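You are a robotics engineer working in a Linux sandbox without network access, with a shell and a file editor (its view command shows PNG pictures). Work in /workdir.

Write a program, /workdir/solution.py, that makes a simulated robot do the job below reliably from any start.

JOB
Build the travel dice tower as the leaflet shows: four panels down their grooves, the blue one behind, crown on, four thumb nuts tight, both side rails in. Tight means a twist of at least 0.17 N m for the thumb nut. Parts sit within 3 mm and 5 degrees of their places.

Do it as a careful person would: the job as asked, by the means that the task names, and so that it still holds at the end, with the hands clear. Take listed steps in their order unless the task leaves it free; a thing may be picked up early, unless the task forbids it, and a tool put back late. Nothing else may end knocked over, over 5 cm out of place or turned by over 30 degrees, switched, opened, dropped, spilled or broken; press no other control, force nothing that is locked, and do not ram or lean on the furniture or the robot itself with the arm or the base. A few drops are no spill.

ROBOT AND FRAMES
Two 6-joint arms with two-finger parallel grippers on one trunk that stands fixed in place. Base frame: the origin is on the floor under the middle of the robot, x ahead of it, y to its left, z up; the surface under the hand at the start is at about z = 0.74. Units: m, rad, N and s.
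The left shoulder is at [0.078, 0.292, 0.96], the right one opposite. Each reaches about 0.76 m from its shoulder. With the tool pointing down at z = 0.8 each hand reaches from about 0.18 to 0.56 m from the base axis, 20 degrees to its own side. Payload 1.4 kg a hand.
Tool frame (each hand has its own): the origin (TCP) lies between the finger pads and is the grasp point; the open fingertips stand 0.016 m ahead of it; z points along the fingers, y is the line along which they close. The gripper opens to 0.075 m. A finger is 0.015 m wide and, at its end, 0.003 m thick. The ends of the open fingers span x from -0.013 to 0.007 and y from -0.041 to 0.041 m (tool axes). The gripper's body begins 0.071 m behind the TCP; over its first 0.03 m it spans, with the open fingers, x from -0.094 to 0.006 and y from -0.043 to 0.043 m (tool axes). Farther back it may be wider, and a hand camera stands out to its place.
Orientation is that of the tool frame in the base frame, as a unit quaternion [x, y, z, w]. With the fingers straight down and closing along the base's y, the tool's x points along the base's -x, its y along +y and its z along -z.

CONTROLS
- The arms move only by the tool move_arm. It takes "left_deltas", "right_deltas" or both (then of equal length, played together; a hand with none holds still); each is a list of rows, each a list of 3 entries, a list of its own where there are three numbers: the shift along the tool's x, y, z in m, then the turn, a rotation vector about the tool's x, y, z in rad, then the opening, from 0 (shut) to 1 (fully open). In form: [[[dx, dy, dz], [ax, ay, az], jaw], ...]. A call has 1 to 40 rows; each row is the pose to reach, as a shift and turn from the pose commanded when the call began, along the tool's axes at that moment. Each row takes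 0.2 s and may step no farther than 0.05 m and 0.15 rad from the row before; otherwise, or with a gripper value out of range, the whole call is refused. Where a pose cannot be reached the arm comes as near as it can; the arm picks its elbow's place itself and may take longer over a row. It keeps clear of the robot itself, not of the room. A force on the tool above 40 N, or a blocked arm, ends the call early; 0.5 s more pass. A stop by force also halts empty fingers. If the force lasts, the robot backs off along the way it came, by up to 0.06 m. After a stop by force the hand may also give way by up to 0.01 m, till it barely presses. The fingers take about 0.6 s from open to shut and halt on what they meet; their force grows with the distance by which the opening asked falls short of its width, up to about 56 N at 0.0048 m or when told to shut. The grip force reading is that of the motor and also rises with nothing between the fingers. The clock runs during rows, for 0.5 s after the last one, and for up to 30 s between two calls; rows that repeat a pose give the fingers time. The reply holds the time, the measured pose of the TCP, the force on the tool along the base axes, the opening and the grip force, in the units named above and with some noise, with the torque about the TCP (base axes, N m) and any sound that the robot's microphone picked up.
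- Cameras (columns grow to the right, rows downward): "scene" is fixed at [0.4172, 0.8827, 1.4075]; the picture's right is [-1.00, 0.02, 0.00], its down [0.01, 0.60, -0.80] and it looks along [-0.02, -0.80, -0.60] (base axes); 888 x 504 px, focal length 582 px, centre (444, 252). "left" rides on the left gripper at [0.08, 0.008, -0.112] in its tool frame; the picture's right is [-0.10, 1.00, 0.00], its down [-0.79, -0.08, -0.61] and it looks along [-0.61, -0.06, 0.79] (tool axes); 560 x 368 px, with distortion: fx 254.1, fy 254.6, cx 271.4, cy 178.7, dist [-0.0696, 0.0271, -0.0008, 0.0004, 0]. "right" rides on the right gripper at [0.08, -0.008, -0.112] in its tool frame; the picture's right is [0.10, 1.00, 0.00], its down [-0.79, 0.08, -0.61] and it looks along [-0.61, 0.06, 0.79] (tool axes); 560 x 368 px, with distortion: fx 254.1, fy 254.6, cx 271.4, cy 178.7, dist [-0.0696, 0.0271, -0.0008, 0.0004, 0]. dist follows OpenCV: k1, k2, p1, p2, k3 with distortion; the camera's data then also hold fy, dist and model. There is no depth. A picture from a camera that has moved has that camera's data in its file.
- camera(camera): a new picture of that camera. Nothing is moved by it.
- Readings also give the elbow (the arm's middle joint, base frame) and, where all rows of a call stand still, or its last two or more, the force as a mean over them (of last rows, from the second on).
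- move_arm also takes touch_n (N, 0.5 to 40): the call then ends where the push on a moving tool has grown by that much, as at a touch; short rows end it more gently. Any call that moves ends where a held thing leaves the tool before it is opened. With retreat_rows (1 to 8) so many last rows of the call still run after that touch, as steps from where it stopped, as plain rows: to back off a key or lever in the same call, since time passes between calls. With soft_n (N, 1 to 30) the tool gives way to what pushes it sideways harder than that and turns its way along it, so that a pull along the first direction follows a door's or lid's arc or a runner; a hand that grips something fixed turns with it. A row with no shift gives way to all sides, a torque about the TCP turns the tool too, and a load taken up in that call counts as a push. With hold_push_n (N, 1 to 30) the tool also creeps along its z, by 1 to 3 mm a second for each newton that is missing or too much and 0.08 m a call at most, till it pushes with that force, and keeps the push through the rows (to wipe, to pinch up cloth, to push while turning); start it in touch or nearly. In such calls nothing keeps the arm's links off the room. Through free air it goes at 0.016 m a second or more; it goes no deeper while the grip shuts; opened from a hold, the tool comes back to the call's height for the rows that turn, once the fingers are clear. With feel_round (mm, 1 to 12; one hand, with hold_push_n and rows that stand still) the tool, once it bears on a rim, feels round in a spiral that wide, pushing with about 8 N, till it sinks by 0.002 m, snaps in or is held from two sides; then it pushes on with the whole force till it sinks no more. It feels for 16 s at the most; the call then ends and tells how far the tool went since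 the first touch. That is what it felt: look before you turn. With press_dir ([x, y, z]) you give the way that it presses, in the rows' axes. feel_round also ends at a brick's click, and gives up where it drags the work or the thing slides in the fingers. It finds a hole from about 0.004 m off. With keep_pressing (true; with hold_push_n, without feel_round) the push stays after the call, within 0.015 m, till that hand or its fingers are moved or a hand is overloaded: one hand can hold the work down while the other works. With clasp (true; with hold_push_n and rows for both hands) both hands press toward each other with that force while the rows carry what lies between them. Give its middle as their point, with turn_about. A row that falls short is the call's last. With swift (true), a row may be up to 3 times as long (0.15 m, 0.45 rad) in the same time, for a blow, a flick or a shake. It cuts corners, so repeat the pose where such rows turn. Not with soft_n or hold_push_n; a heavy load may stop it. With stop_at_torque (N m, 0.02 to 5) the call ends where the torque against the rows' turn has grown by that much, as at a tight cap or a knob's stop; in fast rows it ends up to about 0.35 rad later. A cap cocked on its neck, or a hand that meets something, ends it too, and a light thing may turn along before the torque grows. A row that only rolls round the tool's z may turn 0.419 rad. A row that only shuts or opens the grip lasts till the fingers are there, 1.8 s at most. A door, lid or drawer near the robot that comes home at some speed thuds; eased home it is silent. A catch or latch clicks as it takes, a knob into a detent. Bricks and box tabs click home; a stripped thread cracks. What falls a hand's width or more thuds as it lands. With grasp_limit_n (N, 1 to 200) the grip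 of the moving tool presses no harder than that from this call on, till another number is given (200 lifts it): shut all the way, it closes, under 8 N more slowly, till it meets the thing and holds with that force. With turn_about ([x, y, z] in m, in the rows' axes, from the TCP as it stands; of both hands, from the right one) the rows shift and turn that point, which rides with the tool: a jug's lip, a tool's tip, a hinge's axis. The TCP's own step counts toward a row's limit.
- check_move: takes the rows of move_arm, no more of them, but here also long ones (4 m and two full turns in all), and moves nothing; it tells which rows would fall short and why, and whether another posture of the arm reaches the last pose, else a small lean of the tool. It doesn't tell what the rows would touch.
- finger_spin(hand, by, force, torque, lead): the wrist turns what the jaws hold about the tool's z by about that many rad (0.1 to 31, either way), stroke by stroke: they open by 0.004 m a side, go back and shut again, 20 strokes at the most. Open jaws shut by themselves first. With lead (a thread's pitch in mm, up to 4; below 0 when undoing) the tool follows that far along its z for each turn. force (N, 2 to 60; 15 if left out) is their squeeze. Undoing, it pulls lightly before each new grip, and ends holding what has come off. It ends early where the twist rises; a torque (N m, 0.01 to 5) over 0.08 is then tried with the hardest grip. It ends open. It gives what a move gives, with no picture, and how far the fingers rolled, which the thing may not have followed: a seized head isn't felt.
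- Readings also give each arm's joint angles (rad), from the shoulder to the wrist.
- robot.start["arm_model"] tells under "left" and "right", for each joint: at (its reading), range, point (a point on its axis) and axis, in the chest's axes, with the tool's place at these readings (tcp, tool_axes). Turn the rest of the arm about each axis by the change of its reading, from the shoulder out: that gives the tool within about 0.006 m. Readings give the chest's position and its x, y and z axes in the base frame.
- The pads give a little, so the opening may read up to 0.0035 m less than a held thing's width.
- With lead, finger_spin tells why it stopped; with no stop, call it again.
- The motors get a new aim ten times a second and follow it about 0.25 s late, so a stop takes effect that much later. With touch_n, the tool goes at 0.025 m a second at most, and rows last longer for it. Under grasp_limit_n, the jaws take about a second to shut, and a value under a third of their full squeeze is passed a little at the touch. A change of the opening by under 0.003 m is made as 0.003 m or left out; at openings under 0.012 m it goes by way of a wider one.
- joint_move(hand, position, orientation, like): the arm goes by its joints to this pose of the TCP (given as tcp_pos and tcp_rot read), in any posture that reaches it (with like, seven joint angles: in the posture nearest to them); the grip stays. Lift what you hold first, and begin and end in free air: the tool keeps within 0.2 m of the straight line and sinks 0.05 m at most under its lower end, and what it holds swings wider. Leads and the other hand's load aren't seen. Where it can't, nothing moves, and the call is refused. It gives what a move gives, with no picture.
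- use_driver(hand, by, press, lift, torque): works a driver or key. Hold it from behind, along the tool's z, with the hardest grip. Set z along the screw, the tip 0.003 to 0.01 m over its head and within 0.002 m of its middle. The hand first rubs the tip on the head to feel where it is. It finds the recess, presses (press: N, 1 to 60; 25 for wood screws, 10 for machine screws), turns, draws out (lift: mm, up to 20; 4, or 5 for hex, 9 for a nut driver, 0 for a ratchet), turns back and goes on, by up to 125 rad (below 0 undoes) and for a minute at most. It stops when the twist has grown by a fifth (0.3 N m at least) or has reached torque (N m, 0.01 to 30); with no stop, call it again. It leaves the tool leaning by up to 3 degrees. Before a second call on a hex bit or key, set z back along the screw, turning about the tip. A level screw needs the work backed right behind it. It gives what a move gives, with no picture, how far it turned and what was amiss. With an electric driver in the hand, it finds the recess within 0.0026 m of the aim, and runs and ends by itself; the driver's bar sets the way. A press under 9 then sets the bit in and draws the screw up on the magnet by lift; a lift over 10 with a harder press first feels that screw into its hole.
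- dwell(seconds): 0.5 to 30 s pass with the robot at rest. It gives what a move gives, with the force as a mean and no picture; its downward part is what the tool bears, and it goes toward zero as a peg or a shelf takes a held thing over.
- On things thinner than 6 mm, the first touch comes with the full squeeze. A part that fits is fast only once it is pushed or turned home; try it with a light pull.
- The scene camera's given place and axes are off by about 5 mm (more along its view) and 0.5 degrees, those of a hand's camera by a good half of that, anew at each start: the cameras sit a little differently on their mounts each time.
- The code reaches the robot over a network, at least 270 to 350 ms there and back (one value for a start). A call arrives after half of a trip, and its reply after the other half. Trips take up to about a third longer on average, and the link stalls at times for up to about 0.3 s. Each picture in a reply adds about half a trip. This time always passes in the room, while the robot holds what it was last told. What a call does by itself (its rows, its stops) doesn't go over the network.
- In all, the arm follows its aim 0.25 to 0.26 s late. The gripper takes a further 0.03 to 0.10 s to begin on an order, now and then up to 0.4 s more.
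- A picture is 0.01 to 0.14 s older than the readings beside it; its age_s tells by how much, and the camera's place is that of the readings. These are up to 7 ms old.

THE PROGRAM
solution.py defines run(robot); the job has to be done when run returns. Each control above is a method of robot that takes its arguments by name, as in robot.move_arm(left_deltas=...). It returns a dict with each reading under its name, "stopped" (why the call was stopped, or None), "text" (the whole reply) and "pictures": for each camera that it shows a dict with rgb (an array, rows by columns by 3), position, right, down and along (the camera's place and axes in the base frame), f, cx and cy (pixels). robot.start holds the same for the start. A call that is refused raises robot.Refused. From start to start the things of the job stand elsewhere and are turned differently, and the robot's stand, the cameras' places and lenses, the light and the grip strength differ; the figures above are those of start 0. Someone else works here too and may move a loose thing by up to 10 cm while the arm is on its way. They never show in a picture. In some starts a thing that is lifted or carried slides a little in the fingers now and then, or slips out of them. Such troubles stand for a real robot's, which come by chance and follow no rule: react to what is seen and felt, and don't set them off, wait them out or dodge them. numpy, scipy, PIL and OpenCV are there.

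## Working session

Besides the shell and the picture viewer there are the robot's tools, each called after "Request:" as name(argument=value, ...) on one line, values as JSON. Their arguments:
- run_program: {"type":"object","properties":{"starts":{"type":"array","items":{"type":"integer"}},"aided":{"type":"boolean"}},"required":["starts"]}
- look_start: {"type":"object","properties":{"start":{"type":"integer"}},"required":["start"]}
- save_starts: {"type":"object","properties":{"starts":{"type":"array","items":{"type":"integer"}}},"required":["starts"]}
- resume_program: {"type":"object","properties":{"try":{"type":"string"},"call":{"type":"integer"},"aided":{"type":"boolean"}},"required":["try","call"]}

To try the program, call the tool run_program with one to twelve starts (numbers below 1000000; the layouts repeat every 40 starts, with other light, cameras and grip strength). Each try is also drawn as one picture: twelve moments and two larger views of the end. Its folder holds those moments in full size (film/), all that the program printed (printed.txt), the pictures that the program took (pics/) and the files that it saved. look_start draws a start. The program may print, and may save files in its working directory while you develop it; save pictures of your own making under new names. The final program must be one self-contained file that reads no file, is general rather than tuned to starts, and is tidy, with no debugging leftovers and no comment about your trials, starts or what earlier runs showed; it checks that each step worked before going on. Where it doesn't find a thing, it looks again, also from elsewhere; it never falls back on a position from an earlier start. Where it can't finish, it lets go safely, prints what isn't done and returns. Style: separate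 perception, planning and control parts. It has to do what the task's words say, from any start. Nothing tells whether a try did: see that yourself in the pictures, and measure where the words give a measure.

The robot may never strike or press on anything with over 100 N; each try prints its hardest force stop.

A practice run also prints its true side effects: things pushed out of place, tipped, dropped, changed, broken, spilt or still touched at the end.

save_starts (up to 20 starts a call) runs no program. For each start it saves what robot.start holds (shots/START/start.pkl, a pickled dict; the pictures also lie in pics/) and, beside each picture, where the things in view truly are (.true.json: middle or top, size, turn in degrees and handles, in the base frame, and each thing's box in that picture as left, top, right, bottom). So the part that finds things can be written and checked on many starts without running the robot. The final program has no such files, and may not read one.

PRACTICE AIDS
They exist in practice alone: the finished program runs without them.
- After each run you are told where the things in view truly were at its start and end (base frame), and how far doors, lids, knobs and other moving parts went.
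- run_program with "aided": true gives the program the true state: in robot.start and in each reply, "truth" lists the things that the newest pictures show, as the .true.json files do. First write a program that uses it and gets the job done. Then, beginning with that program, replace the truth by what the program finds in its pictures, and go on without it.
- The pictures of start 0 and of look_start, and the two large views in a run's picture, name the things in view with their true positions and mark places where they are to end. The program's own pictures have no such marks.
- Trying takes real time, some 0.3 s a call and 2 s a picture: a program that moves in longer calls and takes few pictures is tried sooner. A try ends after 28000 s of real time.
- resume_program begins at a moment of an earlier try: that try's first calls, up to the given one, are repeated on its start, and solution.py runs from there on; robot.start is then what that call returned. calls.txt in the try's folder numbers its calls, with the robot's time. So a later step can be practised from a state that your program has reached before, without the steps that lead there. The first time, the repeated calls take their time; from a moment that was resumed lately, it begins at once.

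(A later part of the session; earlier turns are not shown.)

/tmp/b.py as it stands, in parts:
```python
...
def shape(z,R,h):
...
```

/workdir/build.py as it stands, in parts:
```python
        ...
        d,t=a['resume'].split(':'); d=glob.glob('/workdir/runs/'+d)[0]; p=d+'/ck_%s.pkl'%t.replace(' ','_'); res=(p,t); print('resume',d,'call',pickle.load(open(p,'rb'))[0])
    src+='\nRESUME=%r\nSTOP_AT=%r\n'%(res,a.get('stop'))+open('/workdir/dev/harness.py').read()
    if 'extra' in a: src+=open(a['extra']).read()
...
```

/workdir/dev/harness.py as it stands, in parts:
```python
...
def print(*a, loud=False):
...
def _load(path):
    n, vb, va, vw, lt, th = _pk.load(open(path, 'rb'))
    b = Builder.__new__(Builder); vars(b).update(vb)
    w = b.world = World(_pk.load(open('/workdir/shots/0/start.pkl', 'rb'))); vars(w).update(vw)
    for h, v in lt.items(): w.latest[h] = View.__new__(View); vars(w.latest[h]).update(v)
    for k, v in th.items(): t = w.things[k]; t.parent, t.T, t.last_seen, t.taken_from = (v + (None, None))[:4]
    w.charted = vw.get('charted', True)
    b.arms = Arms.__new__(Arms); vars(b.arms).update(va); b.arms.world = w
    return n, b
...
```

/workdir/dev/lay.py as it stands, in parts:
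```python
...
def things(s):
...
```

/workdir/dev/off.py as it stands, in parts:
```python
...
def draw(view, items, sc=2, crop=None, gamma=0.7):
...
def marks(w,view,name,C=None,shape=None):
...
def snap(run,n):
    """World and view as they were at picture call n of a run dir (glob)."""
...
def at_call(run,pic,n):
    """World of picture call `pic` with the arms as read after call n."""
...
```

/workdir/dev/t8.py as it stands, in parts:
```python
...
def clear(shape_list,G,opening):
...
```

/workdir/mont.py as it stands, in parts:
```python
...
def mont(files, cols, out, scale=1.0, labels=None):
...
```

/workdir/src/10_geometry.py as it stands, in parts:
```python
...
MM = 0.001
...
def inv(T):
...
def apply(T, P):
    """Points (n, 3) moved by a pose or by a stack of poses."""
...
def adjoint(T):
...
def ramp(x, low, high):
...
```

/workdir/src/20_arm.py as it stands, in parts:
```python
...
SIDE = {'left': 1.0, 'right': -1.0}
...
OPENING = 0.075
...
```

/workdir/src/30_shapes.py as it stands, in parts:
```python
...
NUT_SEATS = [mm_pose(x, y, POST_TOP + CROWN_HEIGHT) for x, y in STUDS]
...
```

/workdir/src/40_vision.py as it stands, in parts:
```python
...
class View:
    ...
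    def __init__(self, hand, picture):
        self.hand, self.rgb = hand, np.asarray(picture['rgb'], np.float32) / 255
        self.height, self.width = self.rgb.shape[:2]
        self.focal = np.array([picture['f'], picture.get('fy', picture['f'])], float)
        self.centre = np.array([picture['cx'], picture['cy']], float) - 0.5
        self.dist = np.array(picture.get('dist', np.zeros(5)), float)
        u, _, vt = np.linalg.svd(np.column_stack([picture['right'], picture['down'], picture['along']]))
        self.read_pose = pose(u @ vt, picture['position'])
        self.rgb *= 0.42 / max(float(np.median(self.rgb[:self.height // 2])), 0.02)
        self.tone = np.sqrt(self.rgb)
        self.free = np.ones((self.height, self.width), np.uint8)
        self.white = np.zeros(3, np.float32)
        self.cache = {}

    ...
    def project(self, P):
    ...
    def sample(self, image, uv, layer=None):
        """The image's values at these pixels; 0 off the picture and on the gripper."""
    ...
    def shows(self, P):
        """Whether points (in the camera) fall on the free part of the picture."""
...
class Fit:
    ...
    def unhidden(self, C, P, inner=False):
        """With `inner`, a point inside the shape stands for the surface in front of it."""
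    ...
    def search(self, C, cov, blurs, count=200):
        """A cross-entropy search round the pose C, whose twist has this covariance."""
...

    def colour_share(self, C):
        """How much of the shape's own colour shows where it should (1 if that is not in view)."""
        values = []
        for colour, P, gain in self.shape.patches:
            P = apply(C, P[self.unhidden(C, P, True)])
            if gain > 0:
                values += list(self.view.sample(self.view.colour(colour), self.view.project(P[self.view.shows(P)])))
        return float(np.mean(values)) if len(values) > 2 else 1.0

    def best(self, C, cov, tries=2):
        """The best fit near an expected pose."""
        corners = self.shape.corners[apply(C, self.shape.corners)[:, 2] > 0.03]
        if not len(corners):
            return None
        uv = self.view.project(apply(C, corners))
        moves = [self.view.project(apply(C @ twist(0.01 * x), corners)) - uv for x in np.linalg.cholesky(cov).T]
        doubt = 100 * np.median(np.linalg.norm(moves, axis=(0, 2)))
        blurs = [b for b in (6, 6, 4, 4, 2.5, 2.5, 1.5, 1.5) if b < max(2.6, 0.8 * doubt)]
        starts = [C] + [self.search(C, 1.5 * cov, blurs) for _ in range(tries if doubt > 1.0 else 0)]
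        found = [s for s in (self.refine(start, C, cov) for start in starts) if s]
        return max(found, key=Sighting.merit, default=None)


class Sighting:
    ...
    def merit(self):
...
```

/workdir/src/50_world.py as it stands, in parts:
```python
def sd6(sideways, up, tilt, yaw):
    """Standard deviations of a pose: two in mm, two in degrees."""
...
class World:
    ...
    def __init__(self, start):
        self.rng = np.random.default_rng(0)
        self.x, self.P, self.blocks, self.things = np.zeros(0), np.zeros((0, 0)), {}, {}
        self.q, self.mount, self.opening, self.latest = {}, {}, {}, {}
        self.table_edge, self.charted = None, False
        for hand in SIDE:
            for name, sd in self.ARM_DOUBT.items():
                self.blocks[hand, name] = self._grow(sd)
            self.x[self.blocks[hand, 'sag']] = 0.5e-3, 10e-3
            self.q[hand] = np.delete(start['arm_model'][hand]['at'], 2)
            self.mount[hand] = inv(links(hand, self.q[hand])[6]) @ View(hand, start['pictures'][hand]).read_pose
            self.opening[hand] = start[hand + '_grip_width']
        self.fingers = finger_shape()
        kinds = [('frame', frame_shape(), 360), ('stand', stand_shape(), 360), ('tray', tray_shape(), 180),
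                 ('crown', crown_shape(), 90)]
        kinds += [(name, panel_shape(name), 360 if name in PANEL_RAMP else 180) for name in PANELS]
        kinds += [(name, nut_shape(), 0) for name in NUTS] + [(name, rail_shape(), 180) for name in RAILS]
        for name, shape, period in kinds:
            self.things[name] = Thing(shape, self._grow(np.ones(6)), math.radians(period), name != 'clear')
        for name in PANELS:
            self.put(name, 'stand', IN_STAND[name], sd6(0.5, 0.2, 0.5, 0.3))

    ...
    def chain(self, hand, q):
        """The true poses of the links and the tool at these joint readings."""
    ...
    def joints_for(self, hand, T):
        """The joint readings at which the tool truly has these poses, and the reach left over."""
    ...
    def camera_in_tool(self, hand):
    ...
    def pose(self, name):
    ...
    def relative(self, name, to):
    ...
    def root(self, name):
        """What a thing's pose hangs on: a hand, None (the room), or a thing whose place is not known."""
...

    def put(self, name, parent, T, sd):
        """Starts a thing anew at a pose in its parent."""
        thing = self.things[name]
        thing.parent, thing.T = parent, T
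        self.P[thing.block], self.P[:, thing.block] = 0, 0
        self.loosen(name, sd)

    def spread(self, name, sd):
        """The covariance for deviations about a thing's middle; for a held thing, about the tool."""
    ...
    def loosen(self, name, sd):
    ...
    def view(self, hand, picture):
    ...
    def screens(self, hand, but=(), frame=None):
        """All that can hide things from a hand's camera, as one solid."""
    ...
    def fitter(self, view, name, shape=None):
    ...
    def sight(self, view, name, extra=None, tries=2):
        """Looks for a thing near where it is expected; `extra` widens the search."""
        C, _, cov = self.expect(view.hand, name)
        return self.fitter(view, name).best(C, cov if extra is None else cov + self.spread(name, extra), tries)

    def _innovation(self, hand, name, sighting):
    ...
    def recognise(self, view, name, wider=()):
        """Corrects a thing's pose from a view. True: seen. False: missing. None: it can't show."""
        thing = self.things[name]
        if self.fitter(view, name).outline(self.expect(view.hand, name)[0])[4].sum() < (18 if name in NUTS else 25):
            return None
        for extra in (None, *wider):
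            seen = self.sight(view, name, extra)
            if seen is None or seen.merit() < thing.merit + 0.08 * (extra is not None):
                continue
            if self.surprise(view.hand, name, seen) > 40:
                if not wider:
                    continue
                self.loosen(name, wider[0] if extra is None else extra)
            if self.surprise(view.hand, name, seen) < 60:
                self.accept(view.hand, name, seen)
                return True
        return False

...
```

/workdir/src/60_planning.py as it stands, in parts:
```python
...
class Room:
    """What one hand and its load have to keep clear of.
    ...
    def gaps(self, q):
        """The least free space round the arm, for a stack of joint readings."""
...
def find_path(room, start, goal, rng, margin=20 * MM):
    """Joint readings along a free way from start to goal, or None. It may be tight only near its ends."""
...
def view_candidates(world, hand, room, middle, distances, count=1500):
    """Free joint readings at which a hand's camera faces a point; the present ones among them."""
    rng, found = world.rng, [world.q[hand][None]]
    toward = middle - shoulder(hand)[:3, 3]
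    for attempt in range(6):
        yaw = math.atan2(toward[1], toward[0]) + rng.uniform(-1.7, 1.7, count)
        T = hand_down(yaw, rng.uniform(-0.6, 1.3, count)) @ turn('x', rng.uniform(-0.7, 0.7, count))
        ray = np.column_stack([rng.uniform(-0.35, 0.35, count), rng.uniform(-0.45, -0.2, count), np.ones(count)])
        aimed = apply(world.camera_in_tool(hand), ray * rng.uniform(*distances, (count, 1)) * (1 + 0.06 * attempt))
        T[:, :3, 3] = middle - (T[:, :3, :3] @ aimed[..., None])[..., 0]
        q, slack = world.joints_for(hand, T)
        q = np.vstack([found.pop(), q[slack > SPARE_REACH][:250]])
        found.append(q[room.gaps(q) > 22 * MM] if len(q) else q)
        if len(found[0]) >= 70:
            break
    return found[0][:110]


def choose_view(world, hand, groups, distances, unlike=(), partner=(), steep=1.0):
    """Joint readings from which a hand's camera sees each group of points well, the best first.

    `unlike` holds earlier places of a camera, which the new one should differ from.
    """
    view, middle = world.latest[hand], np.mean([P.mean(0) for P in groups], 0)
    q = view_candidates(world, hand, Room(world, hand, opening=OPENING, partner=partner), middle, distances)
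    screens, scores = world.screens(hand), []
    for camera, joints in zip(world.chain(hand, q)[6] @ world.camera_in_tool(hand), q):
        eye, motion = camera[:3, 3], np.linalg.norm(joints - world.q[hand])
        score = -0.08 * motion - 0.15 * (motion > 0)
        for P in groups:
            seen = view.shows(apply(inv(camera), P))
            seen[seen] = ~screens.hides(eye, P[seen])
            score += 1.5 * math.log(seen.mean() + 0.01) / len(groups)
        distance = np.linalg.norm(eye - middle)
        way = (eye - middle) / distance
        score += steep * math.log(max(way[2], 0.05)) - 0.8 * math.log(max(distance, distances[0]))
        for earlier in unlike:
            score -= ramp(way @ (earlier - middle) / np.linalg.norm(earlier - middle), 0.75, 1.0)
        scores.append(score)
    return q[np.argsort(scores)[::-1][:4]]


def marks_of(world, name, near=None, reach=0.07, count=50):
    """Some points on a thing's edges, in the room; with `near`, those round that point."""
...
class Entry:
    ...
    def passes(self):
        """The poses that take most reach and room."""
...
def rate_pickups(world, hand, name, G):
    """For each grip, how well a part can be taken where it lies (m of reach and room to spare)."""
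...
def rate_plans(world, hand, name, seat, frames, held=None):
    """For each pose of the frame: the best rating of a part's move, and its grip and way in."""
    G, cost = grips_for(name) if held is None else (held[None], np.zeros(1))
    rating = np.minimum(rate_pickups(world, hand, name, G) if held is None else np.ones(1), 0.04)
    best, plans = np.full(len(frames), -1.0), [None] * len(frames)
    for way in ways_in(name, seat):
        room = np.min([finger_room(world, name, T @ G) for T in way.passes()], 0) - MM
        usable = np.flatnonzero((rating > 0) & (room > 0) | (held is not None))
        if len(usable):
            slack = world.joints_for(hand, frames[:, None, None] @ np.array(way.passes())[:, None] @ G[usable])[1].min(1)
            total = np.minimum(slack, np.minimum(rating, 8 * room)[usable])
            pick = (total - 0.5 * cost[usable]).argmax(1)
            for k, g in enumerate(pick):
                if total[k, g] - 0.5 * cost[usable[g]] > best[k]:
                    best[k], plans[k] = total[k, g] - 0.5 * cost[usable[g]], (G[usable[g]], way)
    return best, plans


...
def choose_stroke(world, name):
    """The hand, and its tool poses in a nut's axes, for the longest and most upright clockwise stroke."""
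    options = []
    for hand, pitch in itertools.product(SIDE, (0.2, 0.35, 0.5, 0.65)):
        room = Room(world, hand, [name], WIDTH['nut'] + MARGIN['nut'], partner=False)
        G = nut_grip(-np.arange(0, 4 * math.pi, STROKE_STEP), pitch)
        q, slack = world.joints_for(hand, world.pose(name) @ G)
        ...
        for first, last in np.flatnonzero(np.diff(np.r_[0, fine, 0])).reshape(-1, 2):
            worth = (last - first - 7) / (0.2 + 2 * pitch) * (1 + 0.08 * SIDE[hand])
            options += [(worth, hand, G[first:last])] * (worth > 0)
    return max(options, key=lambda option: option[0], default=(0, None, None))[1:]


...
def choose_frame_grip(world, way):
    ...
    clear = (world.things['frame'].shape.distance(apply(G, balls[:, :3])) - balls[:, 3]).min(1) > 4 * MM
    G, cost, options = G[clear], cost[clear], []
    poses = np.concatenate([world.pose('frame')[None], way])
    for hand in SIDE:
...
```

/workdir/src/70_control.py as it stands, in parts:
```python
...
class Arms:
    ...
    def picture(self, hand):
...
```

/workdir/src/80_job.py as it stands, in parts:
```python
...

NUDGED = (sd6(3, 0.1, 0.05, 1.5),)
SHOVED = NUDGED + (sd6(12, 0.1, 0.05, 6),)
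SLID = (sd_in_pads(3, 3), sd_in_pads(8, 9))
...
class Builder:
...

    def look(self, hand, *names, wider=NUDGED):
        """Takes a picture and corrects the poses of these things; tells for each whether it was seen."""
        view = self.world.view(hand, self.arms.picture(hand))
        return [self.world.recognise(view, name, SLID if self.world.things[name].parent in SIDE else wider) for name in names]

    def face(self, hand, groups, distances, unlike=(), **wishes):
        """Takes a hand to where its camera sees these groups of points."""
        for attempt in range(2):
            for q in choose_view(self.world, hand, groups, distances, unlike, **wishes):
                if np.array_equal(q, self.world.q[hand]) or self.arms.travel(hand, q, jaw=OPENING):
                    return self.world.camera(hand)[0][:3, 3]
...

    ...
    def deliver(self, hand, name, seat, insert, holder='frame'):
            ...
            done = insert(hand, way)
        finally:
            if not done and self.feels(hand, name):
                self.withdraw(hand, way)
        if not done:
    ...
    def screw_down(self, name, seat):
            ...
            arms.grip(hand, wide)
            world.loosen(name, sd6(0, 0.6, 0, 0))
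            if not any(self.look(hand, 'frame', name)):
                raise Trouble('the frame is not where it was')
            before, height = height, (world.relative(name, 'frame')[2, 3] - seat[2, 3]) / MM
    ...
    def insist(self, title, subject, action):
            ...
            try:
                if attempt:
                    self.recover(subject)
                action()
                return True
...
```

```bash
cd /workdir && sed -n '/fit the nut 2$/,$p' runs/020_start12/log.txt | cut -c1-150 | head -24; python show.py 020_start12 218 227 fit names=nut_2,nut_3,nut_4 sc=2 cols=2 z=0.7
```

```text
[216 506s] ===== fit the nut 2
[218 517s]   see r nut 2 False (0.29 n73 c0.0 s3) (0.29 n73 c0.0 s3) moved 0.0 0.0 0.3s
[218 517s] fit the nut 2: the nut 2 is not where it was
[222 528s]   see r frame True (0.70 n942 c1.0 s7) moved 0.0 0.0 0.5s
[224 533s]   see r tray True (0.89 n605 c1.0 s3) moved 0.2 0.0 0.3s
[226 536s]   see r nut 2 True (0.83 n71 c1.0 s4) moved 0.5 0.0 0.2s
[228 547s]   see r nut 2 False (0.30 n72 c0.1 s4) (0.30 n72 c0.1 s4) moved 0.0 0.0 0.4s
[228 547s] fit the nut 2: the nut 2 is not where it was
[231 556s]   see r frame True (0.70 n856 c0.9 s6) moved 0.0 0.0 0.6s
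[233 563s]   see r tray True (0.88 n631 c1.0 s2) moved 0.1 0.0 0.4s
[235 567s]   see r nut 2 True (0.79 n70 c1.0 s0) moved 0.1 0.0 0.2s
[237 576s]   see r nut 2 False (0.28 n74 c0.1 s3) (0.29 n75 c0.0 s4) moved 0.0 0.0 0.4s
[237 576s] fit the nut 2: the nut 2 is not where it was
[240 586s]   see r frame True (0.68 n778 c1.0 s10) moved 0.0 0.0 0.6s
[242 591s]   see r tray True (0.84 n584 c1.0 s13) moved 0.3 0.1 0.4s
[244 595s]   see r nut 2 True (0.67 n67 c1.0 s1) moved 0.2 0.0 0.2s
[246 608s]   see r nut 2 False (0.29 n73 c0.0 s5) (0.29 n73 c0.0 s5) moved 0.0 0.0 0.4s
[246 608s] fit the nut 2: the nut 2 is not where it was
[249 616s]   see r frame True (0.74 n724 c1.0 s3) moved 0.0 0.0 0.6s
[251 623s]   see r tray True (0.83 n585 c1.0 s2) moved 0.0 0.0 0.4s
[253 628s]   see r nut 2 True (0.71 n70 c1.0 s0) moved 0.1 0.0 0.2s
[255 641s]   see r nut 2 False (0.29 n72 c0.0 s4) (0.29 n73 c0.0 s4) moved 0.0 0.0 0.4s
[255 641s] fit the nut 2: the nut 2 is not where it was
[255 641s] NOT DONE fit the nut 2
218 nut 2 False
218 nut 3 True
218 nut 4 TrueTraceback (most recent call last):
  File "/workdir/show.py", line 6, in <module>
    w,v=snap(sys.argv[1],n); names=[k.replace('_',' ') for k in a['names'].split(',')] if 'names' in a else w.known()
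        ~~~~^^^^^^^^^^^^^^^
  File "<string>", line 25, in snap
FileNotFoundError: [Errno 2] No such file or directory: '/workdir/runs/020_start12/p0227.pkl'
```

View /workdir/v/m.png

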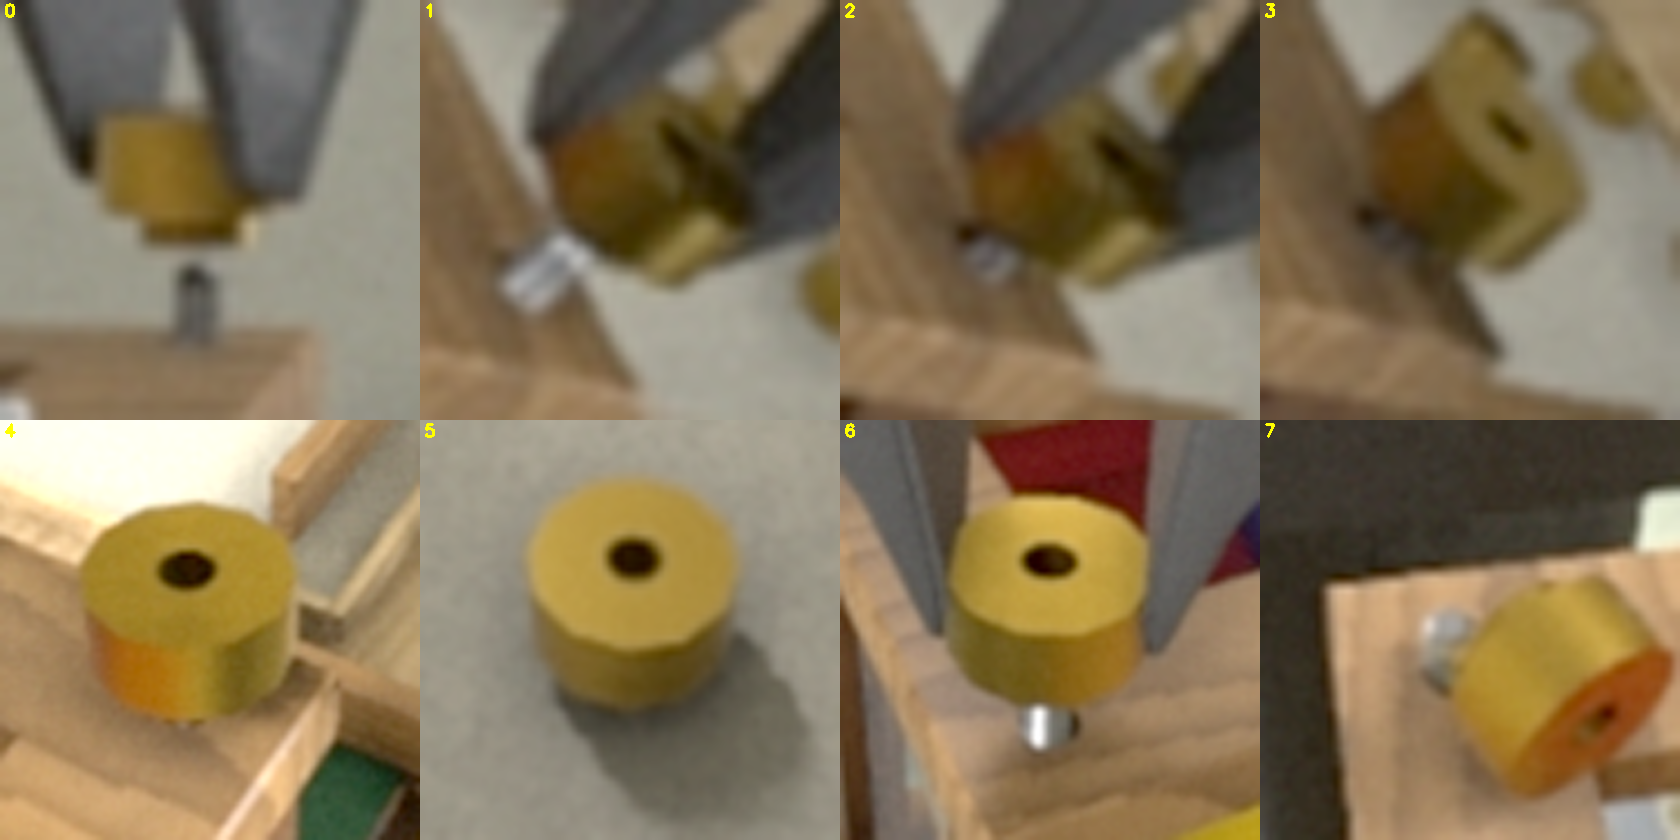

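```bash
cd /workdir && python show.py 020_start12 218 226 raw sc=1 cols=2 z=1.2
```

```text
(no output)
```

View /workdir/v/m.png

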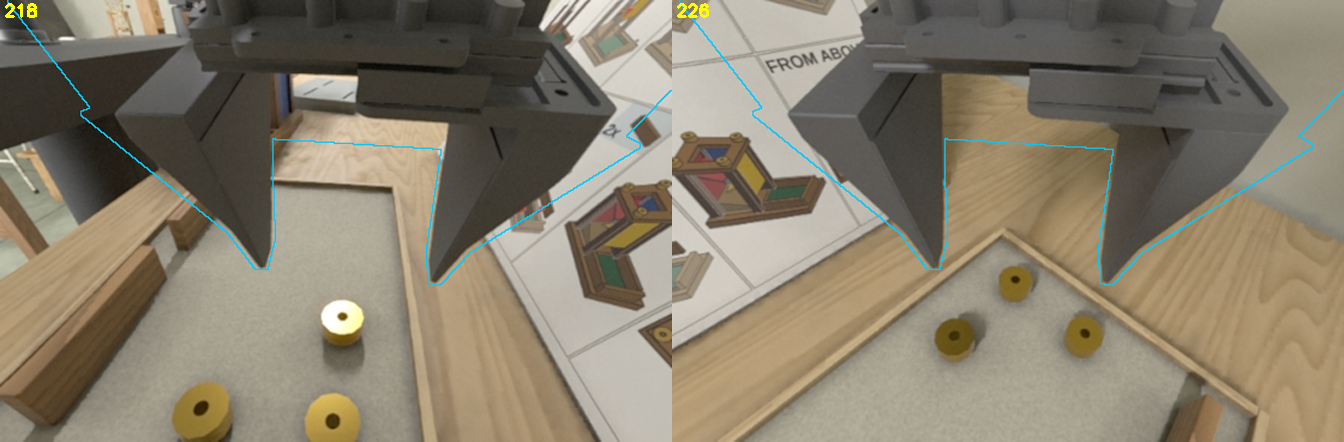

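```bash
cd /workdir && python - <<'E'
from dev.ed import *
sub(40,"""        self.rgb *= 0.42""","""        self.glare = ramp(cv2.blur(self.rgb.max(2), (3, 3)), 0.9, 0.98)
        self.rgb *= 0.42""")
cut(40,"    def colour_share(","    def best(",'''    def colour_share(self, C):
        """How much of the shape's own colour shows where it should (1 if that is out of view or in glare)."""
        total, count = 0.0, 0.0
        for colour, P, gain in self.shape.patches:
            P = apply(C, P[self.unhidden(C, P, True)])
            uv = self.view.project(P[self.view.shows(P)])
            weight = (1 - self.view.sample(self.view.glare, uv)) * (gain > 0)
            total, count = total + weight @ self.view.sample(self.view.colour(colour), uv), count + weight.sum()
        return total / count if count > 2.5 else 1.0

''')
sub(60,"""    rating = np.minimum(rate_pickups(world, hand, name, G) if held is None else np.ones(1), 0.04)
""","""    cost = cost + world.whim * world.rng.random(len(cost))
    rating = np.minimum(rate_pickups(world, hand, name, G) if held is None else np.ones(1), 0.04)
""")
sub(60,"    G, cost, options = G[clear], cost[clear], []\n","    G, cost, options = G[clear], cost[clear] + world.whim * world.rng.random(clear.sum()), []\n")
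sub(50,"self.table_edge, self.charted = None, False","self.table_edge, self.charted, self.whim = None, False, 0.0")
sub(80,"""            try:
                if attempt:
""","""            self.world.whim = 0.006 * attempt
            try:
                if attempt:
""")
E
python show.py 020_start12 218 228 fit names=nut_2 sc=2 cols=2 z=0.7; python build.py "resume=020_start12:fit the nut 2"
```

```text
218 nut 2 False
228 nut 2 False
resume /workdir/runs/020_start12 call 216
```

```bash
cd /workdir && cat > /tmp/t.py <<'E'
exec(open('/workdir/dev/off.py').read())
w,v=snap('020_start12',218)
s=w.sight(v,'nut 2'); print(s.matched,s.size,s.colour,s.merit())
f=w.fitter(v,'nut 2'); C=s.C
P=f.shape.patches[0][1]; uv=v.project(apply(C,P)); print(np.c_[uv, v.sample(v.glare,uv), v.sample(v.colour('brass'),uv)])
im=cv2.imread('/workdir/runs/020_start12/p0218.png'); u,vv=np.rint(uv[0]).astype(int); print(im[vv,u])
c=np.rint(uv.mean(0)).astype(int)
mont([draw(v,marks(w,v,'nut 2',s.C),6,(c[0]-40,c[1]-40,c[0]+40,c[1]+40))],1,'/workdir/v/m.png',1,[0])
E
python /tmp/t.py
```

```text
0.6565149754252138 73.83647895794545 0.0 0.289102994132638
[[263.834 101.387   1.      0.   ]
 [266.218 107.438   1.      0.   ]
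 [272.959 110.442   1.      0.   ]
 [280.289 108.851   1.      0.   ]
 [284.176 103.457   1.      0.   ]
 [282.172  97.195   1.      0.   ]
 [275.17   93.875   1.      0.   ]
 [267.46   95.677   1.      0.   ]
 [264.195  96.815   1.      0.   ]
 [266.531 102.863   1.      0.   ]
 [273.157 105.863   0.      0.   ]
 [280.367 104.267   0.803   0.   ]
 [284.188  98.871   1.      0.   ]
 [282.219  92.616   1.      0.   ]
 [275.342  89.305   0.      0.   ]
 [267.766  91.109   0.161   0.   ]]
[153 255 255]
```

View /workdir/v/m.png

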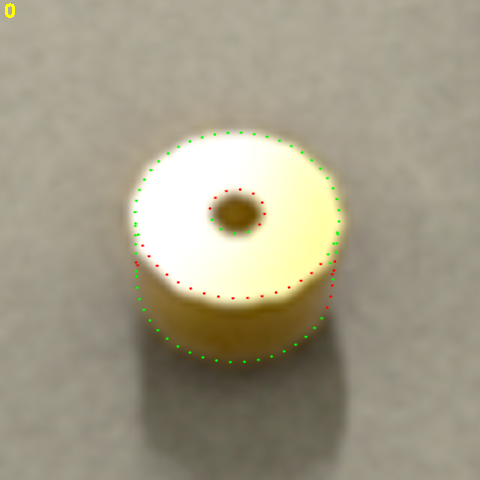

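```bash
cd /workdir && python - <<'E'
from dev.ed import *
cut(40,"    def colour_share(","    def best(",'''    def colour_share(self, C):
        """How much of the shape's own colour, or glare, shows where it should (1 if that is not in view)."""
        view, values = self.view, []
        for colour, P, gain in self.shape.patches:
            P = apply(C, P[self.unhidden(C, P, True)])
            uv = view.project(P[view.shows(P)])
            if gain > 0:
                values += list(np.maximum(view.sample(view.colour(colour), uv), 0.8 * view.sample(view.glare, uv)))
        return float(np.mean(values)) if len(values) > 2 else 1.0

''')
s=open('dev/harness.py').read()
s=s.replace("vars(w.latest[h]).update(v)\n","vars(w.latest[h]).update(v); vars(w.latest[h]).setdefault('glare', np.zeros((368, 560), np.float32))\n")
open('dev/harness.py','w').write(s)
E
python show.py 020_start12 218 228 fit names=nut_2 sc=2 cols=2 z=0.7; python build.py "resume=020_start12:fit the nut 2"
```

```text
218 nut 2 True
228 nut 2 True
resume /workdir/runs/020_start12 call 216
```

Request:
resume_program(try="020_start12", call=216, aided=true)

```text
start 12: the program ran to its end; ended at 750 s after 110 calls; force stops 0; side effects: none; picture: runs/021_start12/film.png
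truly, at the start (base frame, m): tower frame middle [0.452, -0.024, 0.827], turned -89.0 degrees; short yellow panel middle [0.358, 0.329, 0.798], turned -101.0 degrees; clear panel middle [0.36, 0.21, 0.815], turned -101.0 degrees; blue panel middle [0.466, 0.308, 0.815], turned -101.0 degrees; tall red panel middle [0.419, 0.199, 0.814], turned -101.0 degrees; square crown middle [0.453, -0.272, 0.752], turned -88.0 degrees; side rail middle [0.365, -0.39, 0.761], turned -88.0 degrees; side rail middle [0.36, -0.265, 0.761], turned -88.0 degrees; thumb nut middle [0.495, -0.37, 0.753], turned -88.0 degrees; thumb nut middle [0.497, -0.426, 0.753], turned -88.0 degrees; thumb nut middle [0.437, -0.372, 0.753], turned -88.0 degrees; thumb nut middle [0.439, -0.428, 0.753], turned -88.0 degrees; fittings tray middle [0.432, -0.325, 0.746], turned -88.0 degrees; panel stand middle [0.401, 0.261, 0.753], turned -101.0 degrees; travel tower leaflet middle [0.708, -0.25, 0.873], turned -86.0 degrees
truly, at the end (base frame, m): tower frame middle [0.305, -0.039, 0.827], turned -89.0 degrees; short yellow panel middle [0.304, -0.005, 0.841], turned -179.0 degrees; clear panel middle [0.26, 0.015, 0.825], turned -89.0 degrees; blue panel middle [0.35, 0.016, 0.825], turned 90.0 degrees; tall red panel middle [0.305, 0.037, 0.825], turned 1.0 degrees; square crown middle [0.305, 0.017, 0.899], turned -179.0 degrees; side rail middle [0.364, -0.391, 0.761], turned -88.0 degrees; side rail middle [0.36, -0.265, 0.761], turned -88.0 degrees; thumb nut middle [0.349, 0.062, 0.918], turned 173.0 degrees; thumb nut middle [0.35, -0.028, 0.918], turned 163.0 degrees; thumb nut middle [0.259, 0.061, 0.918], turned -166.0 degrees; thumb nut middle [0.26, -0.029, 0.918], turned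 166.0 degrees; panel stand middle [0.401, 0.261, 0.753], turned -101.0 degrees; fittings tray middle [0.432, -0.325, 0.746], turned -88.0 degrees
fit the nut 2: the nut 2 cannot be seen well enough over the frame
fit the nut 4: the left hand finds no place to look from
tighten the nut 1 TypeError("can't multiply sequence by non-int of type 'numpy.bool'")
```

```bash
cd /workdir; grep -v '  see\|watch' runs/021_start12/log.txt | cut -c1-150 | head -150
```

```text
[216 0s] ===== fit the nut 2
[222 525s] gripped nut 2 0.0227 [ 0.0003  0.0002  0.0002 -0.0026 -0.0016  0.0044]
[231 533s] fit the nut 2: the nut 2 cannot be seen well enough over the frame
[246 581s] steer [ 0.  0. -5.] -> [ 0.3609 -0.1734  0.6538  0.0008  0.001  -0.0096] [-0.3, -1.3, 0.2]
[251 594s] steer [-0. -0. -5.] -> [-0.3173  2.3567 -2.5314  0.0002  0.001  -0.0091] [1.4, 0.2, 0.9]
[254 598s] steer [ 0.   0.  -5.   0.   1.2] -> [ 1.8491  1.7992 -2.6782  0.0143  1.1975 -0.0111] [2.4, 3.4, 4.2]
[255 600s] steer [0.  0.  6.  0.  1.2] -> [ 2.6062  1.3443 -2.1602  0.0019  1.2016  0.0024] [-0.5, -0.5, -2.6]
[256 602s] steer [ 0.   0.  -3.   0.   1.2] -> [ 2.3509  1.6832 -2.7036  0.0101  1.2002 -0.003 ] [1.0, 2.6, 2.8]
[260 605s] seated [ 0.0001 -0.0005  0.0055  0.0003  0.0001  1.0472]
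[260 605s] ===== fit the nut 3
[266 624s] gripped nut 3 0.0212 [-0.0012 -0.0005  0.      0.0021 -0.0009 -0.0039]
[279 650s] steer [ 0.  0. -5.] -> [ 0.367   0.4849 -2.8432  0.0003 -0.0049 -0.009 ] [0.4, -0.6, 0.6]
[282 656s] steer [ 0.   0.  -5.   0.   1.2] -> [ 1.8122 -0.6048 -2.8754  0.0106  1.1824 -0.0107] [-1.5, -3.8, 0.5]
[283 657s] steer [0.  0.  6.  0.  1.2] -> [ 1.8949 -1.5256 -2.0935  0.0014  1.195  -0.0034] [-1.7, -2.0, -6.9]
[284 658s] steer [ 0.   0.  -3.   0.   1.2] -> [ 1.8007 -0.6571 -2.4737  0.0044  1.1941 -0.0082] [0.9, 0.8, 1.4]
[288 662s] seated [ 0.0003 -0.0003  0.0058  0.0002 -0.0004  1.0472]
[288 662s] ===== fit the nut 4
[295 685s] gripped nut 4 0.0212 [-0.0004  0.0008  0.002  -0.0015 -0.0012  0.0026]
[298 693s] fit the nut 4: the left hand finds no place to look from
[317 737s] steer [ 0.  0. -5.] -> [ 0.7449  0.8768 -2.7293 -0.0034  0.0028 -0.009 ] [-1.5, -1.7, -1.1]
[320 742s] steer [ 0.   0.  -5.   0.   1.2] -> [ 1.9752 -0.2608 -3.0444  0.0009  1.1888 -0.0021] [-2.1, -3.6, -0.6]
[321 743s] steer [0.  0.  6.  0.  1.2] -> [ 0.9669 -1.9341 -1.8338 -0.0054  1.1964  0.0027] [-3.2, -4.5, -6.4]
[322 745s] steer [ 0.   0.  -3.   0.   1.2] -> [ 1.248  -0.8733 -2.6483 -0.0027  1.1979 -0.0043] [-0.1, -0.9, -1.5]
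[326 748s] seated [ 0.0005 -0.0002  0.006   0.0002 -0.0004  1.0472]
[326 748s] ===== tighten the nut 1
[326 748s] Traceback (most recent call last):
  File "solution.py", line 2215, in run
    if not b.insist(title, subject, step): print('NOT DONE', title, loud=True); break
           ~~~~~~~~^^^^^^^^^^^^^^^^^^^^^^
  File "solution.py", line 2117, in insist
    action()
    ~~~~~~^^
  File "solution.py", line 2096, in <lambda>
    return f'tighten the {name}', name, lambda: self.screw_down(name, seat)
                                                ~~~~~~~~~~~~~~~^^^^^^^^^^^^
  File "solution.py", line 1998, in screw_down
    hand, G = choose_stroke(world, name)
              ~~~~~~~~~~~~~^^^^^^^^^^^^^
  File "solution.py", line 1358, in choose_stroke
    options += [(worth, hand, G[first:last])] * (worth > 0)
               ~~~~~~~~~~~~~~~~~~~~~~~~~~~~~~~^~~~~~~~~~~~~
TypeError: can't multiply sequence by non-int of type 'numpy.bool'
```

```bash
cd /workdir && python - <<'E'
from dev.ed import *
sub(60,"""            worth = (last - first - 7) / (0.2 + 2 * pitch) * (1 + 0.08 * SIDE[hand])
            options += [(worth, hand, G[first:last])] * (worth > 0)
""","""            if last - first > 7:
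                options.append(((last - first - 7) / (0.2 + 2 * pitch) * (1 + 0.08 * SIDE[hand]), hand, G[first:last]))
""")
E
sed -n '/fit the nut 2$/,/fit the nut 3$/p;/fit the nut 4$/,/steer/p' runs/021_start12/log.txt | cut -c1-130 | grep -v steer | head -90; python show.py 021_start12 226 227 228 229 230 231 cols=3 z=0.9
```

```text
[216 0s] ===== fit the nut 2
[218 517s]   see r nut 2 True (0.47 n73 c0.7 s3) moved 0.3 0.0 0.2s
[222 525s] gripped nut 2 0.0227 [ 0.0003  0.0002  0.0002 -0.0026 -0.0016  0.0044]
[224 527s]   see r nut 2 True (0.61 n59 c0.8 s8) moved 1.6 2.3 0.1s
[226 533s]   see l frame True (0.91 n169 c1.0 s7) moved 0.0 0.0 0.3s
[226 533s]   see l nut 2 True (0.44 n31 c1.0 s0) moved 0.3 0.1 0.1s
[227 533s]   see r frame False (0.32 n36 c1.0 s1) (0.44 n33 c1.0 s15) moved 0.0 0.0 0.7s
[227 533s]   see r nut 2 True (0.70 n59 c1.0 s5) moved 0.7 0.1 0.0s
[227 533s] watch [-2.7773 -0.4194  7.9735  0.0054 -0.0038  0.0119] doubt 1.34
[228 533s]   see l frame True (0.92 n169 c1.0 s5) moved 0.0 0.0 0.1s
[228 533s]   see l nut 2 False (0.39 n31 c0.8 s1) (0.46 n32 c0.8 s6) (0.45 n32 c0.8 s6) moved 0.0 0.0 0.4s
[229 533s]   see r frame False (0.32 n34 c1.0 s1) (0.40 n33 c1.0 s16) moved 0.0 0.0 0.6s
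[229 533s]   see r nut 2 True (0.72 n58 c1.0 s3) moved 0.4 0.0 0.0s
[229 533s] watch [-2.8566 -0.1078  7.7515  0.0053 -0.0038  0.0119] doubt 1.32
[230 533s]   see l frame True (0.91 n169 c1.0 s3) moved 0.0 0.0 0.1s
[230 533s]   see l nut 2 False (0.40 n31 c0.8 s1) (0.45 n31 c0.8 s3) (0.46 n32 c0.8 s3) moved 0.0 0.0 0.5s
[231 533s]   see r frame False (0.27 n24 c1.0 s1) (0.44 n34 c1.0 s17) moved 0.0 0.0 0.7s
[231 533s]   see r nut 2 True (0.74 n58 c1.0 s1) moved 0.3 0.0 0.0s
[231 533s] watch [-2.9388  0.1273  7.6234  0.005  -0.0039  0.0118] doubt 1.30
[231 533s] fit the nut 2: the nut 2 cannot be seen well enough over the frame
[234 552s]   see l frame True (0.70 n511 c0.9 s16) moved 0.0 0.0 0.5s
[237 561s]   see l frame True (0.96 n372 c1.0 s86) moved 6.1 1.6 0.3s
[237 561s]   see l nut 2 True (0.53 n30 c1.0 s1) moved 0.4 0.1 0.1s
[238 561s]   see r frame True (0.59 n48 c1.0 s2) moved 0.6 0.0 0.3s
[238 561s]   see r nut 2 True (0.69 n58 c1.0 s1) moved 0.1 0.0 0.0s
[238 561s] watch [-0.2304  2.529   9.0354  0.003  -0.0278  0.0071] doubt 0.57
[240 566s]   see l frame True (0.89 n178 c1.0 s1) moved 0.1 0.0 0.3s
[240 566s]   see l nut 2 True (0.48 n30 c0.9 s0) moved 0.2 0.1 0.1s
[241 566s]   see r frame True (0.67 n40 c1.0 s1) moved 0.1 0.0 0.3s
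[241 566s]   see r nut 2 True (0.65 n58 c0.9 s1) moved 0.1 0.0 0.0s
[241 566s] watch [ 0.2053 -0.2101  5.0743 -0.0035 -0.0048  0.0028] doubt 0.53
[247 581s]   see l frame True (0.88 n179 c1.0 s2) moved 0.1 0.0 0.3s
[247 581s]   see l nut 2 True (0.53 n30 c1.0 s1) moved 0.5 0.0 0.1s
[248 581s]   see r frame True (0.68 n42 c1.0 s1) moved 0.1 0.0 0.3s
[248 581s]   see r nut 2 True (0.61 n58 c0.9 s1) moved 0.1 0.0 0.0s
[248 581s] watch [-0.2195  0.6217  0.8388  0.0004  0.0016 -0.0112] doubt 0.54
[252 594s]   see l frame True (0.89 n183 c1.0 s3) moved 0.2 0.0 0.4s
[252 594s]   see l nut 2 True (0.52 n28 c1.0 s1) moved 0.7 0.1 0.1s
[253 594s]   see r frame True (0.62 n37 c1.0 s1) moved 0.1 0.0 0.3s
[253 594s]   see r nut 2 True (0.68 n58 c0.9 s1) moved 0.0 0.1 0.0s
[253 594s] watch [-0.1566  2.4841 -1.5916 -0.0018  0.0013 -0.011 ] doubt 0.52
[259 605s]   see l frame True (0.90 n168 c1.0 s1) moved 0.0 0.0 0.3s
[259 605s]   see l nut 2 True (0.53 n37 c0.9 s0) moved 0.1 0.0 0.1s
[260 605s]   see r frame True (0.72 n98 c1.0 s13) moved 1.3 0.2 0.3s
[260 605s]   see r nut 2 True (0.67 n73 c1.0 s11) moved 0.8 0.1 0.1s
[260 605s] seated [ 0.0001 -0.0005  0.0055  0.0003  0.0001  1.0472]
[260 605s] ===== fit the nut 3
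[288 662s] ===== fit the nut 4
[290 674s]   see r nut 4 True (0.79 n72 c1.0 s2) moved 0.2 0.0 0.2s
[295 685s] gripped nut 4 0.0212 [-0.0004  0.0008  0.002  -0.0015 -0.0012  0.0026]
[297 687s]   see r nut 4 True (0.78 n57 c1.0 s3) moved 1.3 1.1 0.2s
[298 693s] fit the nut 4: the left hand finds no place to look from
[301 702s]   see l frame True (0.74 n629 c0.9 s4) moved 0.1 0.0 0.5s
[304 710s]   see l frame True (0.79 n104 c1.0 s3) moved 0.1 0.0 0.3s
[305 710s]   see r frame True (0.58 n139 c1.0 s1) moved 0.0 0.0 0.4s
[305 710s]   see r nut 4 True (0.76 n57 c1.0 s0) moved 0.2 0.3 0.0s
[305 710s] watch [-0.1135 -1.4742  9.6296 -0.0015 -0.0016 -0.0048] doubt 1.00
[307 715s]   see l frame True (0.82 n107 c1.0 s9) moved 0.0 0.0 0.3s
[307 715s]   see l nut 4 True (0.57 n20 c1.0 s6) moved 1.7 0.1 0.1s
[308 715s]   see r frame True (0.67 n139 c1.0 s2) moved 0.0 0.0 0.4s
[308 715s]   see r nut 4 True (0.76 n57 c1.0 s1) moved 0.2 0.1 0.0s
[308 715s] watch [-0.5173 -2.1994 11.1542 -0.0006  0.0022 -0.0058] doubt 0.55
[311 722s]   see l frame True (0.71 n122 c1.0 s10) moved 0.0 0.0 0.3s
[311 722s]   see l nut 4 True (0.63 n23 c1.0 s0) moved 0.2 0.1 0.1s
[312 722s]   see r frame True (0.66 n144 c1.0 s1) moved 0.0 0.0 0.4s
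[312 722s]   see r nut 4 True (0.72 n57 c1.0 s1) moved 0.0 0.1 0.0s
[312 722s] watch [ 0.4143  0.5712  3.8599  0.0003  0.0022 -0.0039] doubt 0.46
```

View /workdir/v/m.png

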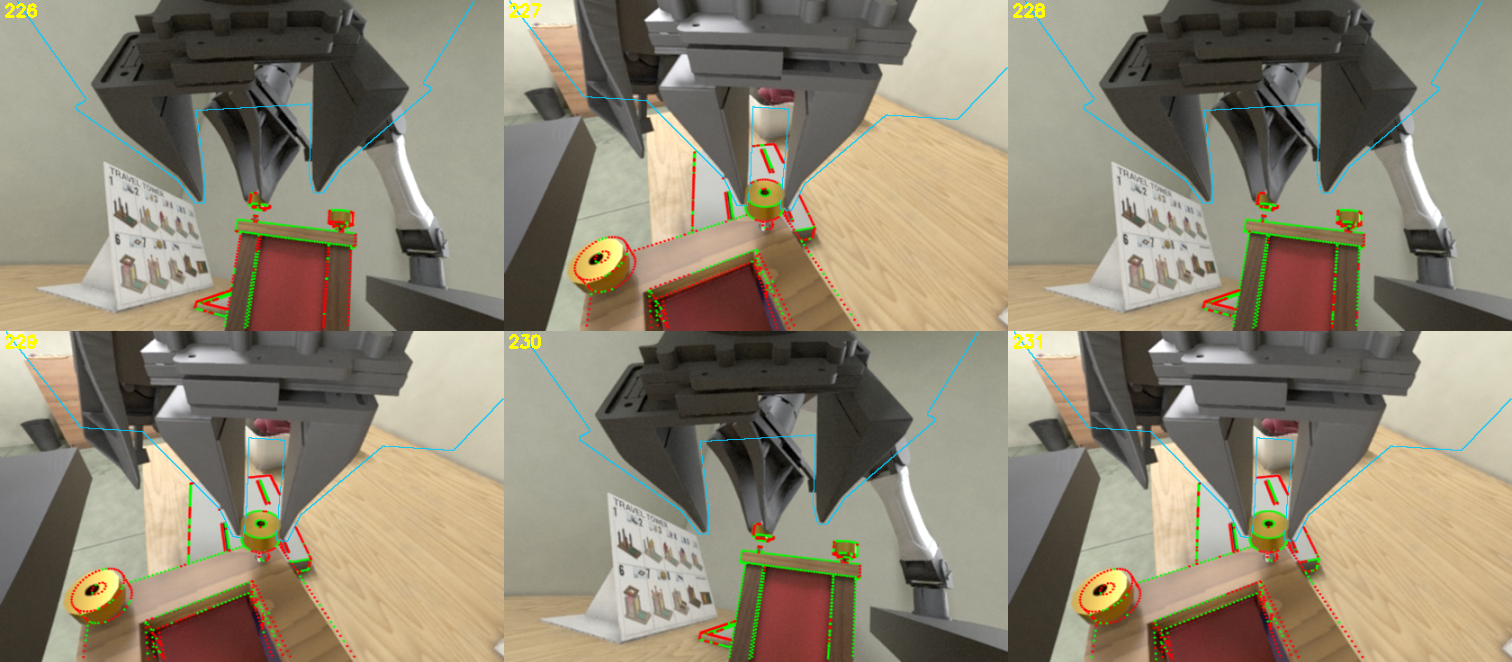

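```bash
cd /workdir && cat > /tmp/t.py <<'E'
exec(open('/workdir/dev/off.py').read())
w=at_call('021_start12',297,298); w.latest['left']=snap('021_start12',287)[1]
name='nut 4'; seat=NUT_SEATS[3]; hand='right'
way=rate_plans(w,hand,name,seat,w.pose('frame')[None],inv(w.relative(name,hand)))[1][0][1]
q=w.joints_for(hand,np.array([w.pose('frame')@T@inv(w.relative(name,hand)) for T in way.passes()]))[0]
print(q, w.q)
mouth=apply(w.pose('frame')@way.seat,(0,0,way.depth*MM))
room=Room(w,'left',opening=OPENING,partner=q); print('gap now',room.gaps(w.q['left'][None]), Room(w,'left').gaps(w.q['left'][None]))
for k in range(3):
    groups=[marks_of(w,'frame',mouth),marks_of(w,name,mouth)]
    t=time.time(); c=view_candidates(w,'left',room,mouth,(0.11,0.19)); print(len(c),time.time()-t)
    Q=choose_view(w,'left',groups,(0.11,0.19),[],partner=q,steep=0)
    for g in Q:
        t=time.time(); r=Room(w,'left'); p=find_path(r,w.q['left'],g,w.rng); print('  ',g,r.gaps(g[None]),np.linalg.norm((w.chain('left',g)[6]@w.camera_in_tool('left'))[:3,3]-mouth),None if p is None else len(p),time.time()-t)
E
python /tmp/t.py
```

```text
[[0.784 0.356 1.596 0.838 1.643 0.254]
 [0.783 0.347 1.529 0.914 1.643 0.253]
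 [0.791 0.382 1.522 0.977 1.796 0.848]
 [0.795 0.441 1.431 1.174 1.87  1.467]] {'left': array([ 0.272,  0.466,  1.651,  1.241,  0.328, -1.543]), 'right': array([0.78 , 0.36 , 1.513, 0.944, 1.639, 0.248])}
gap now [0.013] [0.016]
1 0.3421361446380615
0 0.30574917793273926
0 0.29123806953430176
```

```bash
cd /workdir && python - <<'E'
from dev.ed import *
sub(60,"""    for attempt in range(6):
        yaw = math.atan2""","""    for attempt in range(10):
        yaw = math.atan2""")
sub(60,"(1 + 0.06 * attempt))","(1 + 0.012 * attempt ** 2))")
sub(60,"""    screens, scores = world.screens(hand), []
""","""    q, screens, scores = q[(q != world.q[hand]).any(1) | (not unlike)], world.screens(hand), []
""")
sub(50,"""        return self.fitter(view, name).best(C, cov if extra is None else cov + self.spread(name, extra), tries)
""","""        if extra is not None:
            into = adjoint(self.relative(self.base(name), name))
            cov = cov + into @ self.spread(self.base(name), extra) @ into.T
        return self.fitter(view, name).best(C, cov, tries)
""")
sub(50,'"""Looks for a thing near where it is expected; `extra` widens the search."""','"""Looks for a thing near where it is expected; `extra` is how far its base may have moved."""')
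sub(50,"self.loosen(name, wider[0] if extra is None else extra)","self.loosen(self.base(name), wider[0] if extra is None else extra)")
sub(50,"    def put(self, name",'''    def base(self, name):
        """The thing that another stands on or in and moves with; else that one itself."""
        while self.things[name].parent in self.things:
            name = self.things[name].parent
        return name

    def put(self, name''')
cut(80,"    def look(self","    def face(",'''    def look(self, hand, *names, wider=NUDGED):
        """Takes a picture and corrects the poses of these things; tells for each whether it was seen."""
        world = self.world
        view, seen = world.view(hand, self.arms.picture(hand)), []
        for name in names:
            by_crown = name == 'frame' and world.things['crown'].parent == 'frame' and world.recognise(view, 'crown', wider)
            seen.append(world.recognise(view, name, SLID if world.root(name) else () if by_crown else wider) or by_crown or False)
        return seen

''')
sub(80,"""        finally:
            if not done""","""        finally:
            world.loosen('frame', JOLT)
            if not done""")
sub(80,"""            world.loosen(name, sd6(0, 0.6, 0, 0))
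""","""            world.loosen(name, sd6(0, 0.6, 0, 0))
            world.loosen('frame', JOLT / 3)
""")
sub(80,"NUDGED = (sd6(3,","JOLT = sd6(0.8, 0, 0, 0.4)\nNUDGED = (sd6(3,")
E
grep -n "is None\|is False\|is True" src/80_job.py; python /tmp/t.py; python build.py "resume=021_start12:tighten the nut 1"
```

```text
69:        near_yaw, shape = None if thing.last_seen is None else yaw_of(thing.last_seen), None
212:            if hand is None:
255:            if plan is None:
434:        if hand is None:
507:        if world.table_edge is None:
514:        loose = [name for name in ('crown',) + NUTS + RAILS if world.things[name].parent is None]
[[0.784 0.356 1.596 0.838 1.643 0.254]
 [0.783 0.347 1.529 0.914 1.643 0.253]
 [0.791 0.382 1.522 0.977 1.796 0.848]
 [0.795 0.441 1.431 1.174 1.87  1.467]] {'left': array([ 0.272,  0.466,  1.651,  1.241,  0.328, -1.543]), 'right': array([0.78 , 0.36 , 1.513, 0.944, 1.639, 0.248])}
gap now [0.013] [0.016]
46 0.4773073196411133
   [ 0.158  0.424  1.766  1.064  0.321 -1.863] [0.023] 0.27274964429122583 3 0.010675430297851562
   [ 0.062  0.536  1.574  0.97   0.399 -1.403] [0.05] 0.3233875258312548 2 0.0070819854736328125
   [ 0.172  0.537  1.158  1.417  0.6   -1.621] [0.044] 0.32886189912233627 2 0.007441520690917969
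   [ 0.237  0.69   1.234  1.426  0.402 -1.827] [0.029] 0.26457339128151136 2 0.0077877044677734375
49 0.43069982528686523
   [ 0.183  0.426  1.675  1.118  0.275 -1.757] [0.028] 0.2586579101309757 2 0.008545875549316406
   [ 0.118  0.605  1.457  1.258  0.351 -1.862] [0.049] 0.30108526278085623 2 0.008486270904541016
   [ 0.098  0.743  1.474  1.4    0.257 -1.893] [0.032] 0.2917819221025872 3 0.013034343719482422
   [ 0.063  0.531  1.751  0.757  0.262 -1.279] [0.046] 0.3025521167926718 3 0.012647390365600586
44 0.47176599502563477
   [ 0.193  0.651  1.432  1.205  0.388 -1.453] [0.025] 0.27205600356686915 3 0.01153111457824707
   [ 0.076  0.586  1.575  1.058  0.293 -1.721] [0.049] 0.3103434734760733 3 0.011002540588378906
   [ 0.027  0.492  1.677  1.153  0.329 -1.601] [0.051] 0.31779687985609173 2 0.007796764373779297
   [ 0.284  0.564  1.219  1.326  0.614 -1.954] [0.027] 0.2910688671932001 3 0.01518106460571289
resume /workdir/runs/021_start12 call 326
```

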